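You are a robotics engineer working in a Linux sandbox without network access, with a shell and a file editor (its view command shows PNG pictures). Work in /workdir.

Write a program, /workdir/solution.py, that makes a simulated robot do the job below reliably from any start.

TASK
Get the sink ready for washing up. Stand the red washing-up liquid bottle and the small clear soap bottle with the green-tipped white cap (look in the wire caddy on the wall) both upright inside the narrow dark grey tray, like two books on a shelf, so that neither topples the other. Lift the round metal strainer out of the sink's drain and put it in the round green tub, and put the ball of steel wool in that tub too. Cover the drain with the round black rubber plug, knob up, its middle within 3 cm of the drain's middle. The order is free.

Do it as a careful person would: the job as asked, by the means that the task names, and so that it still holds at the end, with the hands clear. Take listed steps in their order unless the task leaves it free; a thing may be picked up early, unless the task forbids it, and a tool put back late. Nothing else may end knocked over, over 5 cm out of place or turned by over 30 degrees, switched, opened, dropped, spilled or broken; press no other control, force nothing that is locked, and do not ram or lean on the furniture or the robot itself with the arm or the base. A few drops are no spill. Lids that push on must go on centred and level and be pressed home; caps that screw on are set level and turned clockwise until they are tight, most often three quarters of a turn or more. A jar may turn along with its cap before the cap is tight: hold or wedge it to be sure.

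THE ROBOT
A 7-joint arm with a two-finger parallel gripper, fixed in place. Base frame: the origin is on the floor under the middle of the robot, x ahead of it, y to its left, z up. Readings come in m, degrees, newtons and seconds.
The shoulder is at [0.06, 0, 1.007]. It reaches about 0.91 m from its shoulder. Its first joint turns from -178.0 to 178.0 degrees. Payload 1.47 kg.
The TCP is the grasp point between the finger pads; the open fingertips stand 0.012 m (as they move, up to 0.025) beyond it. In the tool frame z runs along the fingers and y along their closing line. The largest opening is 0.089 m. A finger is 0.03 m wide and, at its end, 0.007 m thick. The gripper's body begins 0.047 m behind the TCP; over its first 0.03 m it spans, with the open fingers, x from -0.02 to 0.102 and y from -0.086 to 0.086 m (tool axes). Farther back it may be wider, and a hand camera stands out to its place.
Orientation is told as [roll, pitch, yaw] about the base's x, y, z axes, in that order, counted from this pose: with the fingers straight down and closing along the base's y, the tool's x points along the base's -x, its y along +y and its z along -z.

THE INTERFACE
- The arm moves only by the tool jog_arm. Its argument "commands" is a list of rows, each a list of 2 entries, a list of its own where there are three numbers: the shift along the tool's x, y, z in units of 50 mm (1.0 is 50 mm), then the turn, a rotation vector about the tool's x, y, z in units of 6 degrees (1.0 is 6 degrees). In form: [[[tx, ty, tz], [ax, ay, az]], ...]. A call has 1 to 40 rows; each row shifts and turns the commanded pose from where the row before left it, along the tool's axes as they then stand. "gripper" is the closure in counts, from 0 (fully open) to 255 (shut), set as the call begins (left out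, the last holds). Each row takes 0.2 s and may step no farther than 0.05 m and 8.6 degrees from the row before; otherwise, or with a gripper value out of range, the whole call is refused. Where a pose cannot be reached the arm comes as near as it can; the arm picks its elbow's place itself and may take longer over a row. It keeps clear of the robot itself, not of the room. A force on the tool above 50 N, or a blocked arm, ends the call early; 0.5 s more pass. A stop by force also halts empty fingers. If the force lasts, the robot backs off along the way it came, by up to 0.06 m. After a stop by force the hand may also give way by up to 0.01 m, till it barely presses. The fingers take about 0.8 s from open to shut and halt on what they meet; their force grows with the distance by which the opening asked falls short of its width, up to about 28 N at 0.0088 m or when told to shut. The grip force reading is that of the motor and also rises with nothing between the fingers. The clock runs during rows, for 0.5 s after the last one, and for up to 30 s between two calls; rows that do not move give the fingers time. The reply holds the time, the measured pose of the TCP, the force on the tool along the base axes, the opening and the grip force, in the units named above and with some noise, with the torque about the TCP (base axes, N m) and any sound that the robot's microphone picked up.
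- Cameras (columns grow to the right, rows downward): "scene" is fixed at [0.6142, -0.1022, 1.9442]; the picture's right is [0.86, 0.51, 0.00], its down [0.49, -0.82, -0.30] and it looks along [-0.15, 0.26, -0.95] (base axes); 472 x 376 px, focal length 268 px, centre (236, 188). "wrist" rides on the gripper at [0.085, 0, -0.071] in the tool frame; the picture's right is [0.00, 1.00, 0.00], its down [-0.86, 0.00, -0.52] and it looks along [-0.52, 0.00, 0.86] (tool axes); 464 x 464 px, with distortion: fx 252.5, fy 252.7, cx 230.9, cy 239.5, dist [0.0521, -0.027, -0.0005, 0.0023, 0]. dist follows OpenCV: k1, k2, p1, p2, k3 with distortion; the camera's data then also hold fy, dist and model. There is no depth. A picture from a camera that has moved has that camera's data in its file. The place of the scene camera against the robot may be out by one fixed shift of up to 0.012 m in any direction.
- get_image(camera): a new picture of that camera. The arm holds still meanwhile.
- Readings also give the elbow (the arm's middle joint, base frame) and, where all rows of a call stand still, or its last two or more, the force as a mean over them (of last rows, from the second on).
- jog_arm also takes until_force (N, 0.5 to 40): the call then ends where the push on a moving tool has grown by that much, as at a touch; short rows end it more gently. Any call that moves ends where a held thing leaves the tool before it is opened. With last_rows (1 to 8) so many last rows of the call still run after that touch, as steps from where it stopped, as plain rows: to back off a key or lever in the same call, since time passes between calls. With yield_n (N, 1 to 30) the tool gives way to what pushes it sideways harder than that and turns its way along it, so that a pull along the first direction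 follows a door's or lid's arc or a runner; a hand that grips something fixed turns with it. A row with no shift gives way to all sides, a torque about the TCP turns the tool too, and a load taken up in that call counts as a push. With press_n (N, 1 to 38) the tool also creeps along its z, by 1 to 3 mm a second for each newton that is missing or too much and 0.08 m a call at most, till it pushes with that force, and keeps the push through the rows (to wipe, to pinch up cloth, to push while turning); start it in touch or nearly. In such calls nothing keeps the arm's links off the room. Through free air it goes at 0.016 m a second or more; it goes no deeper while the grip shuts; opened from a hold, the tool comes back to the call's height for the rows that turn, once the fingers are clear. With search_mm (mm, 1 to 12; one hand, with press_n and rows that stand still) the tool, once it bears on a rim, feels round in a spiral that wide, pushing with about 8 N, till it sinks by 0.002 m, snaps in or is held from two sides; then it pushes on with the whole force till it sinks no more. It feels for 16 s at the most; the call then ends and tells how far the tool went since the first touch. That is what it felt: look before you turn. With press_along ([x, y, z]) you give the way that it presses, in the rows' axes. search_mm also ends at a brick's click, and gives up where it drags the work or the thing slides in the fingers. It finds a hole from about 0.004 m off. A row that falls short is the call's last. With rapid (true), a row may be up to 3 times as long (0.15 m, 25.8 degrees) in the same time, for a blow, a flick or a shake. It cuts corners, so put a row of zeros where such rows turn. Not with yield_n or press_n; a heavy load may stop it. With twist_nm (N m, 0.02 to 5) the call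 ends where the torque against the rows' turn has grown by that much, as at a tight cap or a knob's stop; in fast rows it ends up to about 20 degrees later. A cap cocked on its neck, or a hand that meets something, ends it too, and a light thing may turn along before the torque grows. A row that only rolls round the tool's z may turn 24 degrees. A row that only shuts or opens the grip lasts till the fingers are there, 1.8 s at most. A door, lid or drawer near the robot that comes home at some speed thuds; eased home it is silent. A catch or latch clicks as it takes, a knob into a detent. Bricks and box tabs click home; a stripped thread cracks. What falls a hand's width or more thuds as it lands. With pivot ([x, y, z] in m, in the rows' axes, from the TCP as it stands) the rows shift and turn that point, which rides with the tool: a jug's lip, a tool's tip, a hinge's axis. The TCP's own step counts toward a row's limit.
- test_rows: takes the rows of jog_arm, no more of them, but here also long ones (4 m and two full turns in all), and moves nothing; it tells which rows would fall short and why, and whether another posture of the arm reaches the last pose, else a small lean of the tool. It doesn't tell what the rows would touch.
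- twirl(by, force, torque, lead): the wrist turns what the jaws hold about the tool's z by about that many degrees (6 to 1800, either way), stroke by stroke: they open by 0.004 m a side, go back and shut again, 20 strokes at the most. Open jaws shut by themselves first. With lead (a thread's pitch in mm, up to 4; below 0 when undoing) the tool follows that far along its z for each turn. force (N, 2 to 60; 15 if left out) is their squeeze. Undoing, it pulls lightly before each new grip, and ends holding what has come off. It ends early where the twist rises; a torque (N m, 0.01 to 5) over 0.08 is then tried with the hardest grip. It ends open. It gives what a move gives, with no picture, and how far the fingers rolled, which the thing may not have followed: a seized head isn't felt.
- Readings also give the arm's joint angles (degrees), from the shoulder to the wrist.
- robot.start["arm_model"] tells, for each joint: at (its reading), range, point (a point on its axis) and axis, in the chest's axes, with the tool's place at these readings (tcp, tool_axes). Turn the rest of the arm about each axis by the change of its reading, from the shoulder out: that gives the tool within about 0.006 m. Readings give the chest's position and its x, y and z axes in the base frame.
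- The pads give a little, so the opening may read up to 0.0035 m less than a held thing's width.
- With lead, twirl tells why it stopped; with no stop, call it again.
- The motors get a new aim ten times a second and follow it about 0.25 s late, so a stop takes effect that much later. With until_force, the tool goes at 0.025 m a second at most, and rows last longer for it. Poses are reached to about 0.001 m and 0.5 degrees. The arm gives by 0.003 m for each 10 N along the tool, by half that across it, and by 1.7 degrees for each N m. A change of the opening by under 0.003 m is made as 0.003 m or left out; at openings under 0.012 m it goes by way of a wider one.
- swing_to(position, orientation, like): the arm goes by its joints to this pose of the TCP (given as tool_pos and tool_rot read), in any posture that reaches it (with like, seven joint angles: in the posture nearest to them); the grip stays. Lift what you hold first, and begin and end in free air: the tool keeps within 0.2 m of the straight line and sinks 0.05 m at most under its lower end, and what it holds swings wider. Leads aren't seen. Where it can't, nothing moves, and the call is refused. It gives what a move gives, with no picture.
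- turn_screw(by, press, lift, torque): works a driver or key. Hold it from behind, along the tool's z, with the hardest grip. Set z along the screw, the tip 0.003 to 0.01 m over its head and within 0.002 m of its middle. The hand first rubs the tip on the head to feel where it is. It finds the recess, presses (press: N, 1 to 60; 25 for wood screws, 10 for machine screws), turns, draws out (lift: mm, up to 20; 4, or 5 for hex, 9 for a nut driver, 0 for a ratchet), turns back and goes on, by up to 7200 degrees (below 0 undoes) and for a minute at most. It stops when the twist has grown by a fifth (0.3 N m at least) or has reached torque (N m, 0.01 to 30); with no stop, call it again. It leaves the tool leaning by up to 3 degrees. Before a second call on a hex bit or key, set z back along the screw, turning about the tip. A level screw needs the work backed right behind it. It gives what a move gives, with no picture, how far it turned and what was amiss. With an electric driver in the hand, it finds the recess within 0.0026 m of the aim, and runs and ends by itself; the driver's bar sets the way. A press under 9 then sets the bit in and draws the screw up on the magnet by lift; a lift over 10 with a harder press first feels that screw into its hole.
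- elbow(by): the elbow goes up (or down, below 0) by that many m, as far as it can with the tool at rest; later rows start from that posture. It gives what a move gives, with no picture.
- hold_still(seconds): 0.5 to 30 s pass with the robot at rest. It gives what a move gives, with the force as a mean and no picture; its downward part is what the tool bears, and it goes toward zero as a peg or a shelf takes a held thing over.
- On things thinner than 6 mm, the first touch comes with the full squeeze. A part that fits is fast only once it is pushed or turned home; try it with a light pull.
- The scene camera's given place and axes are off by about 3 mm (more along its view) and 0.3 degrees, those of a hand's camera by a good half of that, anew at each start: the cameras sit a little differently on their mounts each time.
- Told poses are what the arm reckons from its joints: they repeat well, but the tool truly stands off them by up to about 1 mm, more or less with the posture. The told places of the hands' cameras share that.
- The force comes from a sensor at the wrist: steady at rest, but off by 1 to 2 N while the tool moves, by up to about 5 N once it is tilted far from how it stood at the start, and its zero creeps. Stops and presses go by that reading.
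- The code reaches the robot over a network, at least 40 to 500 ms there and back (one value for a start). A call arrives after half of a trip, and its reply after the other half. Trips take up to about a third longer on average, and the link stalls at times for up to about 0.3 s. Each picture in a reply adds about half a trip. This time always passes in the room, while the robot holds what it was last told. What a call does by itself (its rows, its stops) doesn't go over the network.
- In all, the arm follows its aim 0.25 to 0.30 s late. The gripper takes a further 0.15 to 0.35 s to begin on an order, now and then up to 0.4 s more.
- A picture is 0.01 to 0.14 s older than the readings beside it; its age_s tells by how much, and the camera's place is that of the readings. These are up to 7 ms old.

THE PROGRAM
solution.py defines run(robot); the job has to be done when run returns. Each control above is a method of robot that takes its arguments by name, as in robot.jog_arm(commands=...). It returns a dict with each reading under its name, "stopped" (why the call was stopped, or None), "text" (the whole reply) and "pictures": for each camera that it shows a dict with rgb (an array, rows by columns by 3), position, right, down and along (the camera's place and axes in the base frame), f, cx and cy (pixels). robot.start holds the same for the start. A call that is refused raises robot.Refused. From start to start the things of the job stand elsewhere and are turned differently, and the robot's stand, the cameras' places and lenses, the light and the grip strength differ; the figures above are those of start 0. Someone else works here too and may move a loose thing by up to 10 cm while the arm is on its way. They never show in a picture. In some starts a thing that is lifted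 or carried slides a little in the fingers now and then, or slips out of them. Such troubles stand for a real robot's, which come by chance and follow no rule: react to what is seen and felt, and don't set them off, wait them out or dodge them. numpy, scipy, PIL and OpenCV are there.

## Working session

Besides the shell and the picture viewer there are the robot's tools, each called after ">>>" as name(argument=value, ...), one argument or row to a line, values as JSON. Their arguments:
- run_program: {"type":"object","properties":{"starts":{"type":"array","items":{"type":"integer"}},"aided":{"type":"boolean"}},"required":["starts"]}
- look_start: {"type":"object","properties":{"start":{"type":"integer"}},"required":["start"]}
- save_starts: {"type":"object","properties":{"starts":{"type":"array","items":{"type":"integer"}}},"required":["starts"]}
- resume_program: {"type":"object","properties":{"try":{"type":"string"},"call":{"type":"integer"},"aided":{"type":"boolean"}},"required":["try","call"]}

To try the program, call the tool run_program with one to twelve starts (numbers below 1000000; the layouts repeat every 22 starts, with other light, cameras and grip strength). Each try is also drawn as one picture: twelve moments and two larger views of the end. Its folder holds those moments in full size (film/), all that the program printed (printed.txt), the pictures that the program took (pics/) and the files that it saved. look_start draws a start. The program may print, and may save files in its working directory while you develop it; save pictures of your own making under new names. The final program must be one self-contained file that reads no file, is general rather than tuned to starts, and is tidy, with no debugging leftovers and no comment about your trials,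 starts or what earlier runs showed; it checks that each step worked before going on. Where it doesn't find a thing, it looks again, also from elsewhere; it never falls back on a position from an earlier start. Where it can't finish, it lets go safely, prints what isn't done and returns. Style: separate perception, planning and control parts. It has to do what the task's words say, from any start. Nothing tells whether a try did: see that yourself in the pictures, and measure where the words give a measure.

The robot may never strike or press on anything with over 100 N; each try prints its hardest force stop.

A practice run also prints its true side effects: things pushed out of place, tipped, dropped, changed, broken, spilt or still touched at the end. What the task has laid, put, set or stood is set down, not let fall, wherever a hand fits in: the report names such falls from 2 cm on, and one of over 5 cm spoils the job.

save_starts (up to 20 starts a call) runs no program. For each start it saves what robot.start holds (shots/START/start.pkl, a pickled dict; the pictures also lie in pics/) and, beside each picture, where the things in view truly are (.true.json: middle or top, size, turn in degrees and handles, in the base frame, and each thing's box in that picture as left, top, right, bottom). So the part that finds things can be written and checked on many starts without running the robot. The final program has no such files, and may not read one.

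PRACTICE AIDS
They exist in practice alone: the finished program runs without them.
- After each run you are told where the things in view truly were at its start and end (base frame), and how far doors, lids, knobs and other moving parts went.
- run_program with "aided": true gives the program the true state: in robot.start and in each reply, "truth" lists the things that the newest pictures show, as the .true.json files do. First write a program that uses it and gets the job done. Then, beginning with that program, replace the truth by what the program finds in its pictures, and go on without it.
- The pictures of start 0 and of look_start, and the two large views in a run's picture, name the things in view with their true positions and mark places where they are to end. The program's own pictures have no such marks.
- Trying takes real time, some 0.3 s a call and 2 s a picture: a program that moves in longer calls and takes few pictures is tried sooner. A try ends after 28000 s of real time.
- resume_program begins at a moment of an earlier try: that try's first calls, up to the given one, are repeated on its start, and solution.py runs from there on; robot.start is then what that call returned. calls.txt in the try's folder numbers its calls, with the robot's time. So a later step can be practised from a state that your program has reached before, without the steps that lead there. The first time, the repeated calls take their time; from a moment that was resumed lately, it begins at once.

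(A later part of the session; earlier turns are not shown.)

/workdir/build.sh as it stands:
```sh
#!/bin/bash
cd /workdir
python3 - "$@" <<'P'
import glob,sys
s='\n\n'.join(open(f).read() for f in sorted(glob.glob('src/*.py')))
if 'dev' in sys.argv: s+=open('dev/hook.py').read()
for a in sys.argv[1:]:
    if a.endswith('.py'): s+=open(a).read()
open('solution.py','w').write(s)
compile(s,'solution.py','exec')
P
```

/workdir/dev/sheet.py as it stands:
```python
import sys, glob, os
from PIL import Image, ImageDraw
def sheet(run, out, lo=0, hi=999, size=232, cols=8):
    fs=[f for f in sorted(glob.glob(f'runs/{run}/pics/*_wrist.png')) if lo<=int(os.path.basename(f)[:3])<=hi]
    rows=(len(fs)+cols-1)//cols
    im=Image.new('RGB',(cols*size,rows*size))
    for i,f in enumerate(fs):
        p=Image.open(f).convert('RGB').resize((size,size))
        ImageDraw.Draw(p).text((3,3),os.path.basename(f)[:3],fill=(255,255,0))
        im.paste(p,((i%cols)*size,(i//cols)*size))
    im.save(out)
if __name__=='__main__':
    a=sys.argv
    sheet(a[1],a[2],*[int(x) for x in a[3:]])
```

```bash
cd /workdir && sed -n 1660,1920p solution.py; sed -n 1,42p solution.py; ls dev src
```

```text
class Handler:
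    """Picks things up and sets them down."""

    def __init__(self, pilot, scout):
        self.pilot, self.scout = pilot, scout
        self.arm, self.planner, self.scene = pilot.arm, pilot.planner, pilot.scene
        self.side = 1       # the soap's end of the tray

    def goals(self, name):
        return goals_for(name, self.scene.things, self.scene.room, self.side)

    def resting_places(self, name):
        """Sets of goals to put a thing aside, the better first: upright, or else lying in the basin."""
        places = [parking_goals(name, self.pilot.obstacles())]
        return places + [laying_goals(name, self.scene.room)] if name in CAPS else places

    def choose_grasp(self, name):
        """The way to grasp a thing that gets it to its goal, or at least to a better place."""
        obstacles, places = self.pilot.obstacles(), self.resting_places(name)
        for goals in places if self.scene.things[name].lies else (self.goals(name), places[0]):
            if way := self.planner.transfer(name, goals, obstacles)[1]:
                return way
        self.scene.lost.add(name)
        raise Setback(f"the {name} can't be reached")

    def is_at(self, name, pose):
        """Whether a new picture shows a thing close to a pose."""
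        if not self.scene.confirm(self.arm.look(), name):
            self.scene.lost.add(name)
        return (name not in self.scene.lost
                and apart(footing(name, pose), footing(name, self.scene.things[name])) < 0.008)

    def draw_out(self, tool, shift):
        """Draws the wool over the counter, out of a tight spot, under the shut fingertips."""
        arm, things = self.arm, self.scene.things
        arm.set_opening(0.0)
        self.pilot.go(tool.shifted(DRAW_RISE * UP))
        touched = not arm.feel(tool.shifted(-0.008 * UP), 0.022)
        start = arm.tool
        if touched and start.place[2] < tool.place[2] + 0.014:
            arm.slide(start.shifted(-0.003 * UP), 0.0015)
            arm.slide(arm.tool.shifted(shift), 0.004, 8.0)
            things["wool"] = things["wool"].shifted(at_height(arm.tool.place - start.place, 0))
        arm.slide(Pose(at_height(arm.tool.place, tool.place[2] + DRAW_RISE), tool.axes), 0.01)
        self.scout.search("wool")

    def close_in(self, name):
        """Brings the open hand in on a thing, looking as it goes; gives the grip and the grasp.

        A thing that shows badly from close by is trusted once a search finds it in the same place again.
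        """
        arm, things, trusted = self.arm, self.scene.things, False
        for _ in range(5):
            if name == "wool" and (drawing := self.planner.drawing(self.goals(name), self.pilot.obstacles())):
                self.draw_out(*drawing)
                continue
            pose, grip, way = things[name], grip_for(name, things[name]), self.choose_grasp(name)
            arm.set_opening(grip.opening)
            self.pilot.go(approach_pose(grip, grasp_pose(grip, pose, *way)))
            if trusted or self.is_at(name, pose):
                grasp = grasp_pose(grip, things[name], *way)
                arm.slide(approach_pose(grip, grasp))
                arm.slide(between(arm.tool, grasp, 0.5), 0.005, arm.TOUCH)
                if trusted or self.is_at(name, things[name]):
                    return grip, grasp_pose(grip, things[name], *way)
                arm.slide(approach_pose(grip, grasp))
            if name in self.scene.lost or name == "soap":
                self.scout.search(name)
                trusted = apart(footing(name, pose), footing(name, things[name])) < 0.005
        raise Setback(f"the {name} doesn't stay put")

    def pick(self, name):
        arm = self.arm
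        grip, grasp = self.close_in(name)
        arm.feel(grasp)
        slack = 0.012 if self.scene.things[name].lies else 0.005
        if np.linalg.norm(arm.tool.place - grasp.place) < slack:
            arm.set_opening(0.0)
        if np.linalg.norm(arm.tool.place - grasp.place) > slack + 0.001 or not arm.holds(grip):
            arm.set_opening(grip.opening)
            arm.slide(approach_pose(grip, grasp))
            raise Setback(f"the fingers missed the {name}")
        thing = self.scene.things.pop(name)
        self.scene.lost.add(name)
        held = arm.tool.inverse() @ thing
        arm.load = Load(name, Pose(held.place * [1, 0, 1], held.axes), grip)
        self.lift(thing)

    def lift(self, thing):
        """Gets the load clear of where it stood. A bottle isn't raised high at the counter's edge."""
        arm, load, grasp = self.arm, self.arm.load, self.arm.tool
        skims = load.name in CAPS and not thing.lies and np.isclose(thing.place[2], COUNTER_Z)
        if not arm.slide(grasp.shifted((SKIM if skims else load.grip.lift) * UP), 0.006, 8.0):
            arm.feel(grasp)
            self.release()
            raise Setback(f"the {load.name} is caught")
        if skims:
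            rise = load.grip.lift - SKIM
            arm.slide(self.planner.inland(arm.tool, rise, self.pilot.obstacles(), self.pilot.balls()), 0.015)
            arm.slide(arm.tool.shifted(rise * UP), 0.015)
        elif within(self.scene.room.inner(thing.place), CADDY):
            arm.slide(arm.tool.shifted(-0.11 * self.scene.room.axes[:, 0]), 0.015)

    def placing(self, goals, liked=None):
        load = self.arm.load
        _, goal, tool = self.planner.placings(load.name, [load.pose], goals, self.pilot.obstacles(), liked)[0]
        if goal is None:
            raise Setback(f"the {load.name} can't be set down")
        return goal, tool

    def look_past_load(self, doubted):
        """A view with the load hidden; it first shows whether the red bottle has turned in the fingers."""
        arm, view = self.arm, self.arm.look()
        if arm.load.name == "red":
            hang = red_hang(view, arm.tool @ arm.load.pose, doubted)
            arm.load = replace(arm.load, pose=arm.tool.inverse() @ hang)
        view.hide((arm.tool @ arm.load.pose).outer(bulk(arm.load.name)), margin=8)
        return view

    def line_up(self, name, doubted):
        """Brings the load over its goal, by what the camera shows of both; gives goal and tool pose."""
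        arm, pilot, scene, holder = self.arm, self.pilot, self.scene, HOLDERS[name]
        goal, tool = self.placing(self.goals(name))
        if holder is None:
            pilot.go(tool.shifted(goal.rise * UP))
            return goal, tool
        rim = SHAPES[holder].rings[-1]
        for _ in range(4):
            pilot.go(self.planner.standoff(tool.shifted(goal.rise * UP), scene.things[holder].outer(rim),
                                           pilot.obstacles(), pilot.balls()))
            if not scene.refresh(self.look_past_load(doubted), holder):
                scene.lost.add(holder)
                raise Setback(f"the {holder} isn't where it was")
            goal, tool = self.placing(self.goals(name), tool.axes)
            pilot.go(tool.shifted(goal.rise * UP))
            view, aimed_at = self.look_past_load(doubted), scene.things[holder]
            if scene.confirm(view, holder) or view.share_seen(aimed_at.outer(rim * [0.6, 0.6, 1])) < 0.5:
                if holder == "tray" or apart(aimed_at.place, scene.things[holder].place) > 0.003:
                    goal, tool = self.placing(self.goals(name), tool.axes)
                if (np.linalg.norm(tool.place + goal.rise * UP - arm.tool.place) < 0.025
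                        and turn_between(tool.axes, arm.tool.axes) < 20 * DEG):
                    return goal, tool
        raise Setback(f"the {holder} doesn't stay put")

    def lower(self, goal, tool):
        """Lowers the load till something bears it; gives how far above its goal that is."""
        arm = self.arm
        arm.slide(tool.shifted(goal.rise * UP), 0.01)
        into_tray = arm.load.name in CAPS and goal.rise > 0.08
        if not into_tray or arm.feel(tool.shifted(0.066 * UP), 0.022):
            arm.feel(tool.shifted(-0.004 * UP), 0.016)
        return arm.tool.place[2] - tool.place[2]

    def release(self):
        """Lets go of a load that is borne or has slipped, draws back, and looks how it stands."""
        arm, load = self.arm, self.arm.load or self.arm.dropped
        self.scene.expect(load.name, arm.tool @ load.pose)
        arm.load = arm.dropped = None
        arm.set_opening(load.grip.release)
        if within(self.scene.room.inner(arm.tool.place), CADDY):
            arm.slide(approach_pose(load.grip, arm.tool), 0.01)
        else:
            arm.slide(arm.tool.shifted(HOVER * UP), 0.01)
        self.scene.confirm(arm.look(), load.name)

    def place(self, name):
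        """Sets the load down at its goal.

        A high touch is taken for the holder's rim. If it comes again in the tub after a new look,
        the load rests on what already lies there.
        """
        for count, aside in enumerate((0.0, 0.0, 0.0, 0.004, -0.004)):
            goal, tool = self.line_up(name, doubted=count > 0)
            tool = tool.shifted(aside * goal.pose.axes[:, 1])
            if self.lower(goal, tool) < (0.052 if count and HOLDERS[name] == "tub" else 0.035):
                return self.release()
            self.arm.slide(tool.shifted(goal.rise * UP), 0.01)
        raise Setback(f"the {name} doesn't go in")

    def free_hand(self):
        """Sets what is held down on a free spot, or else on what is under it."""
        arm = self.arm
        for goals in 2 * self.resting_places(arm.load.name) if arm.load else ():
            with suppress(Setback):
                if arm.load:
                    goal, tool = self.placing(goals)
                    self.pilot.go(tool.shifted(goal.rise * UP))
                    self.lower(goal, tool)
                    self.release()
        with suppress(Setback):
            if arm.load:
                arm.feel(arm.tool.shifted((BASIN_Z - arm.tool.place[2]) * UP))
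        if arm.load or arm.dropped:
            self.release()


class Job:
    """Moves the things one by one, and takes stock after each."""

    STEPS = {"wool": "put the steel wool in the tub", "soap": "stand the soap bottle in the tray",
             "red": "stand the red bottle in the tray", "strainer": "put the strainer in the tub",
             "plug": "cover the drain with the plug"}
    MOST_TRIES = 10

    def __init__(self, robot):
        self.arm, self.scene = Arm(robot), Scene()
        self.planner = Planner(robot.start, self.arm.mount)
        pilot = Pilot(self.arm, self.planner, self.scene)
        self.scout = Scout(pilot)
        self.handler = Handler(pilot, self.scout)
        self.tries, self.troubles = Counter(), {}

    def undone(self):
        return [name for name in self.STEPS if not self.scene.is_done(name)]

    def due(self):
        """What is still worth a try; the plug waits while the strainer is in its way."""
        names = [name for name in self.undone() if self.tries[name] < self.MOST_TRIES]
        strainer = self.scene.things.get("strainer")
        if "strainer" not in names and strainer and apart(strainer.place, self.scene.room.place) < 0.1:
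            return [name for name in names if name != "plug"]
        return names

    def attempt(self, name):
        """One try at a step; a bottle that lies is only stood up, for the next try to take it."""
        self.tries[name] += 1
        try:
            for needed in (HOLDERS[name], name):
                if needed in self.scene.lost or (needed == "soap" and self.tries[name] > 1):
                    self.scout.search(needed)
            if not self.scene.is_done(name):
                self.handler.pick(name)
                if self.arm.load.grip is GRIPS[name]:
                    self.handler.place(name)
        except Setback as trouble:
            self.troubles[name] = str(trouble)
        self.handler.free_hand()

    def work(self):
        self.scout.find_kitchen()
        with suppress(Setback):
            self.scout.search("soap")
        while self.due():
            with suppress(Setback):
                self.scout.survey()
            order, self.handler.side = self.planner.sequence(self.due(), self.scene.room, self.scene.things)
            self.attempt(order[0])
            if not self.due():
                self.scout.inspect()

    def run(self):
        try:
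            self.work()
        except Setback as trouble:
            print(f"Stopped: {trouble}.")
        for name in self.undone():
            print(f"Not done: {self.STEPS[name]} ({self.troubles.get(name, 'not seen in its place')}).")


def run(robot):
    Job(robot).run()
"""Gets the sink ready for washing up.

Both bottles are stood in the tray, the steel wool and the strainer go into the tub, and the plug
covers the drain. The file has five parts: what the things and the kitchen measure, perception,
planning, control, and the job that ties them together. Lengths are in m, angles in radians.
"""
from collections import Counter
from contextlib import suppress
from copy import copy
from dataclasses import dataclass, field, replace
from itertools import compress, permutations, product

import cv2
import numpy as np
from scipy.sparse.csgraph import dijkstra
from scipy.spatial.transform import Rotation

# ======================================================================================
# Shapes and sizes
# ======================================================================================

UP = np.array([0.0, 0.0, 1.0])
DEG = np.pi / 180

COUNTER_Z = 0.82
BASIN_Z = 0.66
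DRAIN_Z = 0.654
STRAINER_SEAT_Z = 0.616
CADDY_Z = 0.943
CADDY_RAIL_Z = 1.003
TRAY_FLOOR_Z = COUNTER_Z + 0.004
TUB_FLOOR_Z = COUNTER_Z + 0.005

# Rectangles (x from, x to, y from, y to) about the drain; x runs to the wall, y along it.
SINK_RIM = (-0.270, 0.198, -0.318, 0.318)
BASIN = (-0.237, 0.160, -0.266, 0.266)
BASIN_FLOOR = (-0.19, 0.11, -0.21, 0.21)
WORKTOP = (-0.333, 0.12, -0.862, -0.28)     # from the sink to the bottle brush
CADDY = (0.165, 0.255, 0.0, 0.25)
COLANDER = (0.107, -0.819)                  # its middle


dev:
cam.py
common.py
dbg1.py
drop_plan.txt
e1.py
e10.py
e11.py
e12.py
e13.py
e14.pkl
e14.py
e15.py
e16.py
e17.pkl
e17.py
e18.py
e19.py
e2.py
e3.py
e4.py
e5.py
e6.py
e7.py
e8.py
e9.py
explib.py
h1.py
h2.py
h3.py
h4.py
hook.py
kin.py
lu.py
mc.py
mc2.py
mc3.py
mc4.py
mont.py
mp.py
mv.py
mv2.py
mw.npy
mw.py
mw2.npy
mw2.py
mw3.npy
mw3.py
pp.py
pv.py
sheet.py
sum.sh
t1.py
t10.py
t2.py
t3.py
t4.py
t5.py
t6.py
t7.py
t8.py
t9.py
tab.py
tab2.py
x_drop.py
x_knack.py
x_rake.py
x_sil.py
x_soap.py
x_tight.py

src:
a_model.py
b_perception.py
c_planning.py
d_control.py
e_job.py
```

```bash
cd /workdir && cp solution.py /tmp/final_solution.py && cat dev/hook.py && cat > solution.py <<'EOF'
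import numpy as np
from PIL import Image
def run(robot):
    s = robot.start
    print({k: s.get(k) for k in ("time", "tool_pos", "tool_rot", "grip_width", "gripper_force", "wrist_force", "stopped")})
    print(s.get("text"))
    robot.get_image(camera="wrist")
    for _ in range(3):
        r = robot.hold_still(seconds=2)
        print({k: r.get(k) for k in ("time", "grip_width", "gripper_force", "wrist_force", "stopped")})
    robot.get_image(camera="wrist")
EOF
```

```text
# ---- development hook (not part of the final program)
import pickle as _pickle, time as _time, traceback as _tb
_NAMES={'washing-up liquid bottle':'red','dish soap bottle':'soap','drain strainer':'strainer','small plastic tub':'tub','steel scourer':'wool','sink plug':'plug','storage tray':'tray','plug hole':'drain'}
_D=dict(n=0,truth={},t=0,shots=[],job=None)
_F=open('log.txt','w')
def _log(*a): print('%6.1f'%_D['t'],*a,flush=True,file=_F)
def _truth(r):
    for t in r.get('truth') or []:
        n=_NAMES.get(t['name'])
        if n:
            old=_D['truth'].get(n); held=_D.setdefault('held',set()); c=np.array(t.get('centre',t.get('top')))
            job=_D['job']
            if job and job.arm.load: held.add(job.arm.load.name)
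            was=n in held
            if was and not (job.arm.load and job.arm.load.name==n): held.discard(n); _log('   REST',n,t.get('centre'),'tilt',t.get('tilt'))
            if old is not None and job and not was and np.linalg.norm(c-np.array(old.get('centre',old.get('top'))))>0.004: _log('   TRUTH',n,old.get('centre'),'->',t.get('centre'),'yaw',old.get('yaw'),t.get('yaw'),'tilt',t.get('tilt'))
            _D['truth'][n]=t
def _err(n,pose):
    t=_D['truth'].get(n)
    if not t: return ''
    c=np.array(t.get('centre',t.get('top'))); h=t['size'][2]/2 if len(t['size'])>2 else 0
    e=(pose.outer([0,0,h])-c)*1000
    return 'err %.1f %.1f %.1f'%tuple(e)+(' yaw %.1f'%np.degrees(wrap(pose.yaw-np.radians(t['yaw']+(90 if n=='drain' else 0)),np.pi)) if n in('red','soap','tray','drain') else '')+(' truetilt %s'%t['tilt'] if t.get('tilt') else '')
class _Robot:
    def __init__(s,r): s.r=r; s.start=r.start; s.Refused=r.Refused; _truth(r.start)
    def __getattr__(s,k):
        f=getattr(s.r,k)
        def call(**kw):
            try: r=f(**kw)
            except s.Refused as e: _log('   REFUSED',k,str(e)[:160]); raise
            _D['t']=r.get('time',_D['t']); _truth(r)
            if k=='get_image':
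                job=_D['job']; _D['n']+=1
                tag='/'.join(f.name for f in _tb.extract_stack()[:-1] if not f.name.startswith(('_','<')) and f.name not in('run','look','call','main','work','attempt','look_at'))
                _pickle.dump(dict(picture=r['pictures'][kw['camera']],truth=r.get('truth'),tag=tag,tool=(job.arm.tool.place,job.arm.tool.axes),opening=job.arm.opening,room=job.scene.room and (job.scene.room.place,job.scene.room.axes),
                    load=job.arm.load and (job.arm.load.name,job.arm.load.pose.place,job.arm.load.pose.axes),things={k:(p.place,p.axes) for k,p in job.scene.things.items()}),open('v%03d.pkl'%_D['n'],'wb'))
                _log('  pic',_D['n'],tag)
            elif r.get('stopped') or kw.get('gripper')==255 or 'sound' in r and r['sound']: _log('  ',k,r.get('tool_pos'),'w',r.get('grip_width'),'F',r.get('wrist_force'),r.get('sound',''),(r.get('stopped') or '').replace('the force on the tool changed by as much as was asked; the commanded pose now lies on the row','TOUCH')[:28 if 'as was asked' in (r.get('stopped') or '') else 250])
            return r
        return call
def _wrap(cls,name,after):
    f=getattr(cls,name)
    def _g(self,*a,**k):
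        t0=_time.process_time()
        try: r=f(self,*a,**k)
        except Setback as e: _log('SETBACK in',name,e); raise
        after(self,r,a,_time.process_time()-t0); return r
    setattr(cls,name,_g)
_ft=find_thing
def find_thing(view,name,room,rectangle,z,*a):
    s=_ft(view,name,room,rectangle,z,*a)
    _log('    find',name,'%.2f'%(rectangle[1]-rectangle[0]),'none' if s is None else 'sup %.2f vis %.2f %s'%(s.support,s.visible,_err(name,s.pose))+(' LIES' if s.pose.lies else ''))
    return s
_tc=tub_contents
def tub_contents(*a):
    r=_tc(*a); _log('    find tub contents %.3f'%r[1]); return r
_wrap(Scout,'find_kitchen',lambda j,r,a,t:_log('room',_err('drain',j.scene.room.shifted(DRAIN_Z*UP))))
_wrap(Scout,'measure_soap',lambda j,r,a,t:_log('soap',r,_err('soap',j.scene.things['soap']),'tilt %.0f'%np.degrees(j.scene.things['soap'].tilt)))
_wrap(Planner,'sequence',lambda j,r,a,t:_log('order',*r[0],r[1],'cpu %.1f'%t))
_wrap(Handler,'close_in',lambda j,r,a,t:_log('grasp',a[0],'az %.0f lean %.0f'%(np.degrees(facing(r[1].axes)-j.scene.room.yaw),np.degrees(np.arccos(-r[1].axes[2,2]))),_err(a[0],j.scene.things[a[0]])))
_wrap(Handler,'pick',lambda j,r,a,t:_log('picked',a[0],'cpu %.1f'%t))
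_wrap(Handler,'place',lambda j,r,a,t:_log('placed',a[0],'cpu %.1f'%t))
_wrap(Handler,'line_up',lambda j,r,a,t:_log('lined',a[0],'az %.0f lean %.0f'%(np.degrees(facing(r[1].axes)-j.scene.room.yaw),np.degrees(np.arccos(-r[1].axes[2,2]))),'held',_err(a[0],j.arm.tool@j.arm.load.pose),'tilt %.1f'%np.degrees((j.arm.tool@j.arm.load.pose).tilt)))
_wrap(Handler,'lower',lambda j,r,a,t:_log('lowered',r<0.035,'%.1f mm'%(1000*r)))
_wrap(Scout,'search',lambda j,r,a,t:_log('searched',a[0]))
_wrap(Scout,'inspect',lambda j,r,a,t:_log('inspected, lost:',j.scene.lost))
_wrap(Pilot,'look_at',lambda j,r,a,t:None)
_wrap(Handler,'placing',lambda j,r,a,t:r[0].rise<0.045 and _log('ASIDE',j.scene.room.inner(r[0].pose.place).round(3),'lies',r[0].pose.lies,'az %.0f lean %.0f'%(np.degrees(facing(r[1].axes)-j.scene.room.yaw),np.degrees(np.arccos(-r[1].axes[2,2])))))
def run(robot):
    job=Job(_Robot(robot)); _D['job']=job
    try: job.run()
    except Exception: _log('EXC',_tb.format_exc()[-700:]); print('EXC',_tb.format_exc()[-120:])
    _log('END cpu %.0f'%_time.process_time(),'undone',job.undone(),dict(job.tries))

_ts=slanting_soap
def slanting_soap(v,p):
    s=_ts(v,p); _log('    turned sup %.2f vis %.2f'%(s.support,s.visible))
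    return s
_wrap(Handler,'draw_out',lambda j,r,a,t:_log('DRAWN az %.0f lean %.0f'%(np.degrees(facing(a[0].axes)-j.scene.room.yaw),np.degrees(np.arccos(-a[0].axes[2,2]))),'shift',(a[1]@j.scene.room.axes).round(3),'now',j.scene.room.inner(j.scene.things['wool'].place).round(3)))
```

>>> resume_program(
  try="035_start1076",
  call=26,
)

```text
start 1076: the program ran to its end; ended at 58 s after 5 calls; force stops 0; side effects: steel scourer is still touched; picture: runs/037_start1076/film.png
truly, at the start (base frame, m): washing-up liquid bottle middle [0.324, -0.496, 0.921], turned -12.0 degrees; door tray top [0.483, -0.351, 0.824], turned -101.0 degrees; dish soap bottle middle [0.745, 0.15, 0.995], turned -90.0 degrees; drain strainer middle [0.547, 0.097, 0.629], turned -90.0 degrees; small plastic tub middle [0.322, -0.642, 0.852], turned -10.0 degrees; steel scourer middle [0.5, -0.56, 0.835], turned -90.0 degrees; sink plug middle [0.286, -0.293, 0.835], turned -15.0 degrees; plug hole top [0.547, 0.097, 0.654], turned -90.0 degrees; rubber band middle [0.666, -0.07, 1.026]; rubber band middle [0.669, -0.067, 1.025]; mixer lever middle [0.7, -0.04, 1.071], turned to -0.0 degrees (shut 0.0, open 24.0); rubber band middle [0.674, -0.063, 1.025]; rubber band middle [0.677, -0.06, 1.025]; rubber band middle [0.68, -0.057, 1.025]; rubber band middle [0.683, -0.055, 1.024]; rubber band end middle [0.629, -0.134, 0.985]
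truly, at the end (base frame, m): washing-up liquid bottle middle [0.324, -0.496, 0.921], turned -12.0 degrees; dish soap bottle middle [0.745, 0.15, 0.995], turned -90.0 degrees; drain strainer middle [0.547, 0.097, 0.629], turned -90.0 degrees; small plastic tub middle [0.322, -0.642, 0.852], turned -10.0 degrees; steel scourer middle [0.5, -0.564, 0.89], turned -95.0 degrees; sink plug middle [0.286, -0.293, 0.835], turned -15.0 degrees; plug hole top [0.547, 0.097, 0.654], turned -90.0 degrees; storage tray middle [0.483, -0.351, 0.861], turned -101.0 degrees; colander middle [0.65, -0.71, 0.882], turned -90.0 degrees; cap of the red washing-up liquid bottle middle [0.324, -0.496, 1.018], turned -12.0 degrees; wire utensil holder middle [0.672, -0.372, 0.935], turned -90.0 degrees; bottle brush middle [0.38, -0.8, 0.852], turned 0.0 degrees; cutting board middle [0.778, -0.4, 0.949], turned -90.0 degrees
truly, parts that move: mixer lever turns from 0 (shut) to 24 (open) degrees: -0 at the start, -0 to -0 on the way, -0 at the end; swivel spout turns from 41 (shut) to 0 (open) degrees: 41 at the start, 41 to 41 on the way, 41 at the end; hot-cold swing of the mixer lever turns from 41 (shut) to -41 (open) degrees: 41 at the start, 41 to 41 on the way, 41 at the end
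{'time': 49.9, 'tool_pos': [0.5044, -0.5549, 0.9089], 'tool_rot': [0.1, 20.0, 58.2], 'grip_width': 0.0444, 'gripper_force': 23.5, 'wrist_force': [-0.6, -1.3, 0.4], 'stopped': None}
time: 49.9
tool_pos: [0.5044, -0.5549, 0.9089]
tool_rot: [0.1, 20.0, 58.2]
wrist_force: [-0.6, -1.3, 0.4]
ft_torque: [0.21, -0.08, 0.0]
grip_width: 0.0444
gripper_force: 23.5
joint angles: [-40.1, 51.5, -10.4, 53.8, -12.0, 70.5, 79.1]
elbow: [0.2541, -0.1759, 1.1491]
joints allow a turn about the tool's z of: [100.0, -260.0]
chest position: [0.0001, -0.0, 1.0068]
chest axes: [[1.0, 0.0, 0.0], [0.0, 1.0, 0.0], [0.0, 0.0, 1.0]]
{'time': 52.7, 'grip_width': 0.0444, 'gripper_force': 23.9, 'wrist_force': [-0.7, -1.4, 0.5], 'stopped': None}
{'time': 55.3, 'grip_width': 0.0444, 'gripper_force': 24.8, 'wrist_force': [-0.5, -1.3, 0.4], 'stopped': None}
{'time': 57.9, 'grip_width': 0.0444, 'gripper_force': 24.2, 'wrist_force': [-0.6, -1.3, 0.5], 'stopped': None}
```

>>> resume_program(
  try="035_start1076",
  call=27,
)

```text
start 1076: the program ran to its end; ended at 60 s after 5 calls; force stops 0; side effects: steel scourer is still touched; picture: runs/038_start1076/film.png
truly, at the start (base frame, m): washing-up liquid bottle middle [0.324, -0.496, 0.921], turned -12.0 degrees; door tray top [0.483, -0.351, 0.824], turned -101.0 degrees; dish soap bottle middle [0.745, 0.15, 0.995], turned -90.0 degrees; drain strainer middle [0.547, 0.097, 0.629], turned -90.0 degrees; small plastic tub middle [0.322, -0.642, 0.852], turned -10.0 degrees; steel scourer middle [0.5, -0.56, 0.835], turned -90.0 degrees; sink plug middle [0.286, -0.293, 0.835], turned -15.0 degrees; plug hole top [0.547, 0.097, 0.654], turned -90.0 degrees; rubber band middle [0.666, -0.07, 1.026]; rubber band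 middle [0.669, -0.067, 1.025]; mixer lever middle [0.7, -0.04, 1.071], turned to -0.0 degrees (shut 0.0, open 24.0); rubber band middle [0.674, -0.063, 1.025]; rubber band middle [0.677, -0.06, 1.025]; rubber band middle [0.68, -0.057, 1.025]; rubber band middle [0.683, -0.055, 1.024]; rubber band end middle [0.629, -0.134, 0.985]
truly, at the end (base frame, m): washing-up liquid bottle middle [0.324, -0.496, 0.921], turned -12.0 degrees; door tray top [0.483, -0.351, 0.824], turned -101.0 degrees; dish soap bottle middle [0.745, 0.15, 0.995], turned -90.0 degrees; drain strainer middle [0.547, 0.097, 0.629], turned -90.0 degrees; small plastic tub middle [0.322, -0.642, 0.852], turned -10.0 degrees; steel scourer middle [0.39, -0.586, 1.002], turned -53.0 degrees; sink plug middle [0.286, -0.293, 0.835], turned -15.0 degrees; plug hole top [0.547, 0.097, 0.654], turned -90.0 degrees; bottle brush middle [0.38, -0.8, 0.852], turned 0.0 degrees; storage tray middle [0.483, -0.351, 0.861], turned -101.0 degrees; colander middle [0.65, -0.71, 0.882], turned -90.0 degrees; wire utensil holder middle [0.672, -0.372, 0.935], turned -90.0 degrees; cutting board middle [0.778, -0.4, 0.949], turned -90.0 degrees
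truly, parts that move: mixer lever turns from 0 (shut) to 24 (open) degrees: -0 at the start, -0 to -0 on the way, -0 at the end
{'time': 52.2, 'tool_pos': [0.3883, -0.5779, 1.0219], 'tool_rot': [0.6, 18.6, 100.4], 'grip_width': 0.0444, 'gripper_force': 23.5, 'wrist_force': [-0.7, -0.8, 0.3], 'stopped': None}
time: 52.2
tool_pos: [0.3883, -0.5779, 1.0219]
tool_rot: [0.6, 18.6, 100.4]
wrist_force: [-0.7, -0.8, 0.3]
ft_torque: [0.15, -0.08, 0.05]
grip_width: 0.0444
gripper_force: 23.5
joint angles: [-56.8, 24.3, -1.8, 81.4, -7.7, 57.3, 24.5]
elbow: [0.1511, -0.1419, 1.2521]
chest position: [0.0001, -0.0, 1.0068]
chest axes: [[1.0, 0.0, 0.0], [0.0, 1.0, 0.0], [0.0, 0.0, 1.0]]
{'time': 55.0, 'grip_width': 0.0444, 'gripper_force': 24.1, 'wrist_force': [-0.8, -0.8, 0.3], 'stopped': None}
{'time': 57.6, 'grip_width': 0.0444, 'gripper_force': 24.8, 'wrist_force': [-0.7, -0.9, 0.4], 'stopped': None}
{'time': 60.2, 'grip_width': 0.0444, 'gripper_force': 24.2, 'wrist_force': [-0.6, -0.8, 0.3], 'stopped': None}
```

>>> resume_program(
  try="035_start8083",
  call=26,
)

```text
start 8083: the program ran to its end; ended at 54 s after 5 calls; force stops 0; side effects: steel scourer is still touched; picture: runs/039_start8083/film.png
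truly, at the start (base frame, m): washing-up liquid bottle middle [0.261, -0.403, 0.921], turned -37.0 degrees; door tray top [0.522, -0.324, 0.824], turned 105.0 degrees; dish soap bottle middle [0.745, 0.2, 0.995], turned -90.0 degrees; drain strainer middle [0.547, 0.147, 0.629], turned -90.0 degrees; small plastic tub middle [0.329, -0.623, 0.852], turned -96.0 degrees; steel scourer middle [0.5, -0.51, 0.835], turned -90.0 degrees; sink plug middle [0.318, -0.225, 0.836], turned -5.0 degrees; plug hole top [0.547, 0.147, 0.654], turned -90.0 degrees; rubber band end middle [0.629, -0.084, 0.985]; rubber band middle [0.666, -0.02, 1.026]; rubber band middle [0.669, -0.017, 1.025]; rubber band middle [0.674, -0.013, 1.025]; swivel spout middle [0.626, -0.057, 0.958], turned to 41.0 degrees (shut 41.0, open 0.0); rubber band middle [0.677, -0.01, 1.025]; rubber band middle [0.68, -0.007, 1.025]; mixer lever middle [0.7, 0.01, 1.071], turned to -0.0 degrees (shut 0.0, open 24.0)
truly, at the end (base frame, m): washing-up liquid bottle middle [0.261, -0.403, 0.921], turned -37.0 degrees; door tray top [0.522, -0.324, 0.824], turned 105.0 degrees; dish soap bottle middle [0.745, 0.2, 0.995], turned -90.0 degrees; drain strainer middle [0.547, 0.147, 0.629], turned -90.0 degrees; small plastic tub middle [0.329, -0.623, 0.852], turned -96.0 degrees; steel scourer middle [0.5, -0.51, 0.835], turned -90.0 degrees; sink plug middle [0.318, -0.225, 0.836], turned -5.0 degrees; plug hole top [0.547, 0.147, 0.654], turned -90.0 degrees; storage tray middle [0.522, -0.324, 0.861], turned 105.0 degrees; colander middle [0.65, -0.66, 0.882], turned -90.0 degrees; bottle brush middle [0.38, -0.75, 0.852], turned 0.0 degrees; wire utensil holder middle [0.672, -0.322, 0.935], turned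 -90.0 degrees; cap of the red washing-up liquid bottle middle [0.261, -0.403, 1.018], turned -37.0 degrees; cutting board middle [0.778, -0.35, 0.949], turned -90.0 degrees
truly, parts that move: swivel spout turns from 41 (shut) to 0 (open) degrees: 41 at the start, 41 to 41 on the way, 41 at the end; mixer lever turns from 0 (shut) to 24 (open) degrees: -0 at the start, -0 to -0 on the way, -0 at the end; hot-cold swing of the mixer lever turns from 41 (shut) to -41 (open) degrees: 41 at the start, 41 to 41 on the way, 41 at the end
{'time': 45.8, 'tool_pos': [0.4946, -0.5116, 0.8508], 'tool_rot': [0.2, 19.9, -159.0], 'grip_width': 0.0464, 'gripper_force': 27.7, 'wrist_force': [0.1, 0.2, 2.0], 'stopped': None}
time: 45.8
tool_pos: [0.4946, -0.5116, 0.8508]
tool_rot: [0.2, 19.9, -159.0]
wrist_force: [0.1, 0.2, 2.0]
mean force: [-0.15, 0.27, 0.88]
ft_torque: [-0.06, -0.05, 0.0]
grip_width: 0.0464
gripper_force: 27.7
joint angles: [-60.8, 43.0, 8.0, 77.6, 16.8, 55.7, -85.1]
elbow: [0.183, -0.2039, 1.1859]
joints allow a turn about the tool's z of: [280.0, -120.0]
chest position: [0.0001, -0.0002, 1.0069]
chest axes: [[1.0, 0.0, 0.0], [0.0, 1.0, 0.0], [0.0, 0.0, 1.0]]
{'time': 48.4, 'grip_width': 0.0464, 'gripper_force': 27.8, 'wrist_force': [-0.1, 0.1, 2.4], 'stopped': None}
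{'time': 51.0, 'grip_width': 0.0464, 'gripper_force': 28.1, 'wrist_force': [-0.1, 0.2, 2.5], 'stopped': None}
{'time': 53.5, 'grip_width': 0.0464, 'gripper_force': 28.1, 'wrist_force': [0.0, 0.1, 2.4], 'stopped': None}
```

```bash
cd /workdir && ./build.sh && md5sum solution.py /tmp/final_solution.py runs/036_start87/solution.py && python3 - <<'EOF'
import glob
for d in sorted(glob.glob('runs/035_*'))+sorted(glob.glob('runs/036_*')):
    rows=[l.split() for l in open(d+'/calls.txt')]
    s=''.join({'get_image':'P','swing_to':'','jog_arm':'j'}[r[3]] for r in rows)
    # number of straight moves between successive pictures
    print(d[5:].ljust(15), s.count('P'), ''.join(str(min(len(x),9)) for x in s.split('P')))
EOF
sed -n 22,34p runs/035_start8083/calls.txt | tr '\n' ';'; python3 dev/sheet.py 035_start3078 /tmp/s3078.png 0 999 200 8
```

```text
f700b9a1a4a9f710cd2aaa9758d7923f  solution.py
f700b9a1a4a9f710cd2aaa9758d7923f  /tmp/final_solution.py
f700b9a1a4a9f710cd2aaa9758d7923f  runs/036_start87/solution.py
035_start10085  37 00100011240511250711260711240411291000
035_start1076   41 001000112611112507112607112611240411291000
035_start11086  37 00100011240511250711260711240411291000
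035_start12087  37 00100011240511250711260711240411291000
035_start2077   37 00100011240511250711260711240511291000
035_start3078   39 0010001124051125071126071124030411291000
035_start4079   37 00100011240511250711260711240411291000
035_start5080   37 00100011240511250711260711240411291000
035_start6081   37 00100011240511250711260711240411291000
035_start7082   37 00100011240511250711260711240411291000
035_start8083   41 001000112611240511250711260711240411291000
035_start9084   37 00100011240511250711260711240411291000
036_start76     37 00100011250711260711240511240411291000
036_start77     41 001000112271240511250711260711240411291000
036_start78     37 00100011240511250711260711240411291000
036_start79     37 00100011240511250711260711240411291000
036_start80     37 00100011250711260711240511240411291000
036_start81     37 00100011250711260711240511240411291000
036_start82     37 00100011240511250711260711240411291000
036_start83     37 00100011240511250711260711240411291000
036_start84     40 00100011250711260711221240511240411291000
036_start85     37 00100011250711260711240511240411291000
036_start86     37 00100011240511250711260711240411291000
036_start87     37 00100011250711260711240511240411291000
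22 38.7 s jog_arm;23 38.8 s get_image;24 40.8 s jog_arm;25 43.2 s jog_arm;26 45.8 s jog_arm;27 48.8 s jog_arm;28 50.9 s swing_to;29 53.7 s jog_arm;30 55.8 s jog_arm;31 55.9 s get_image;32 58.3 s jog_arm;33 60.2 s swing_to;34 60.2 s get_image;
```

View /tmp/s3078.png

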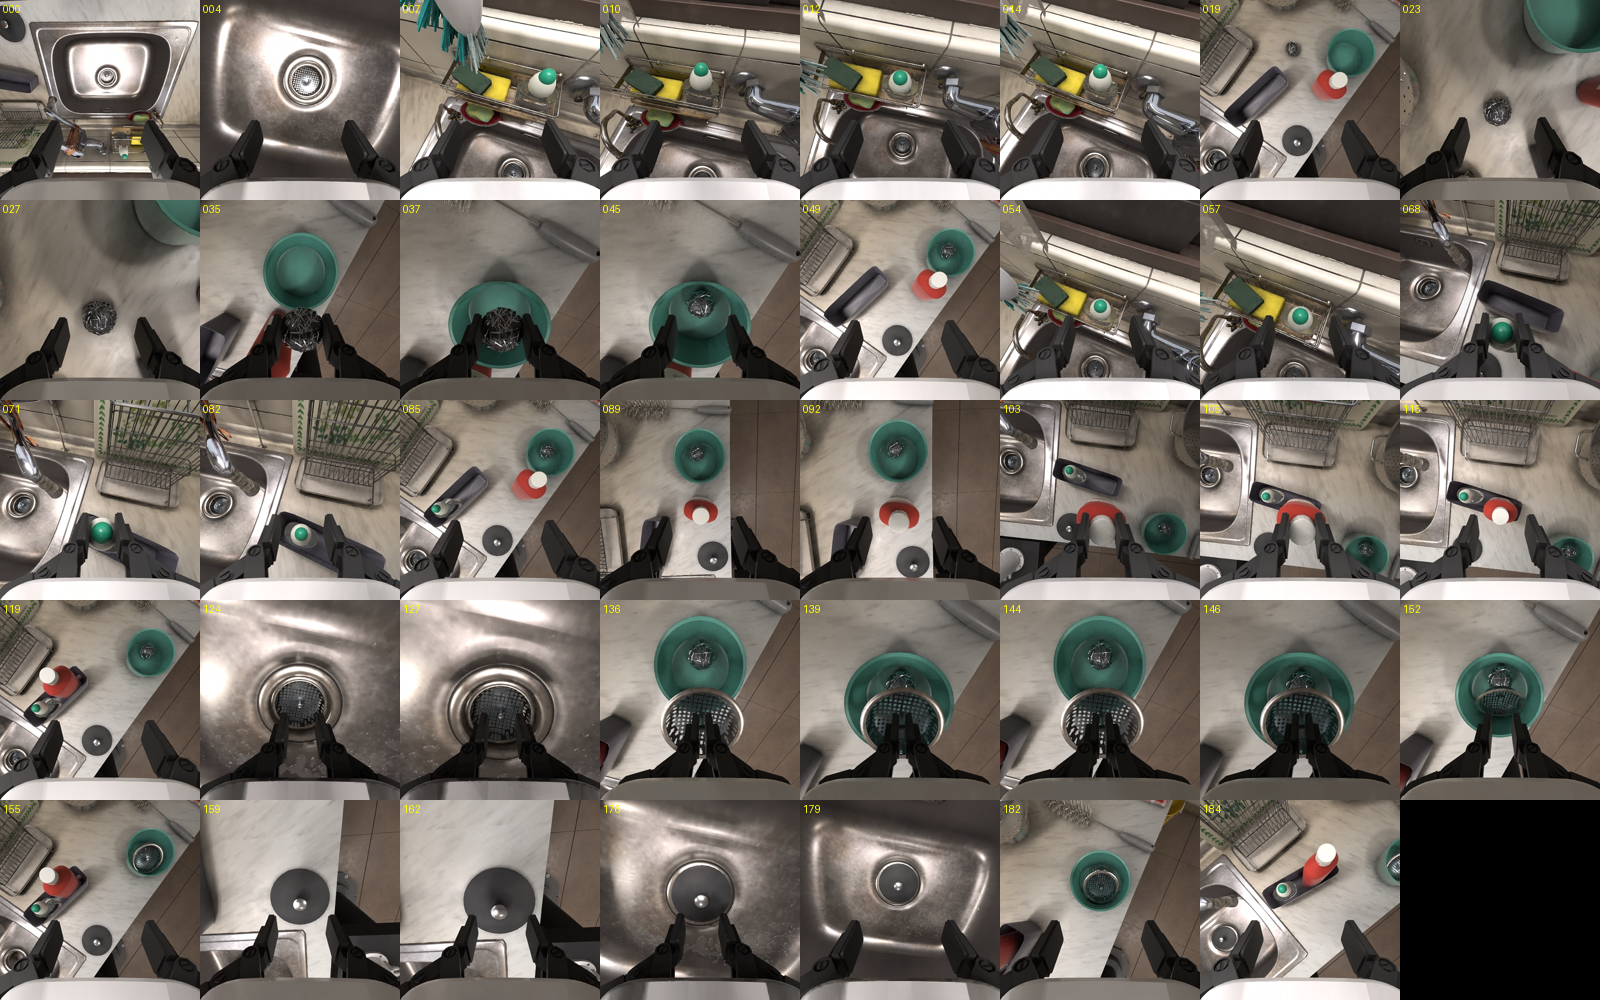

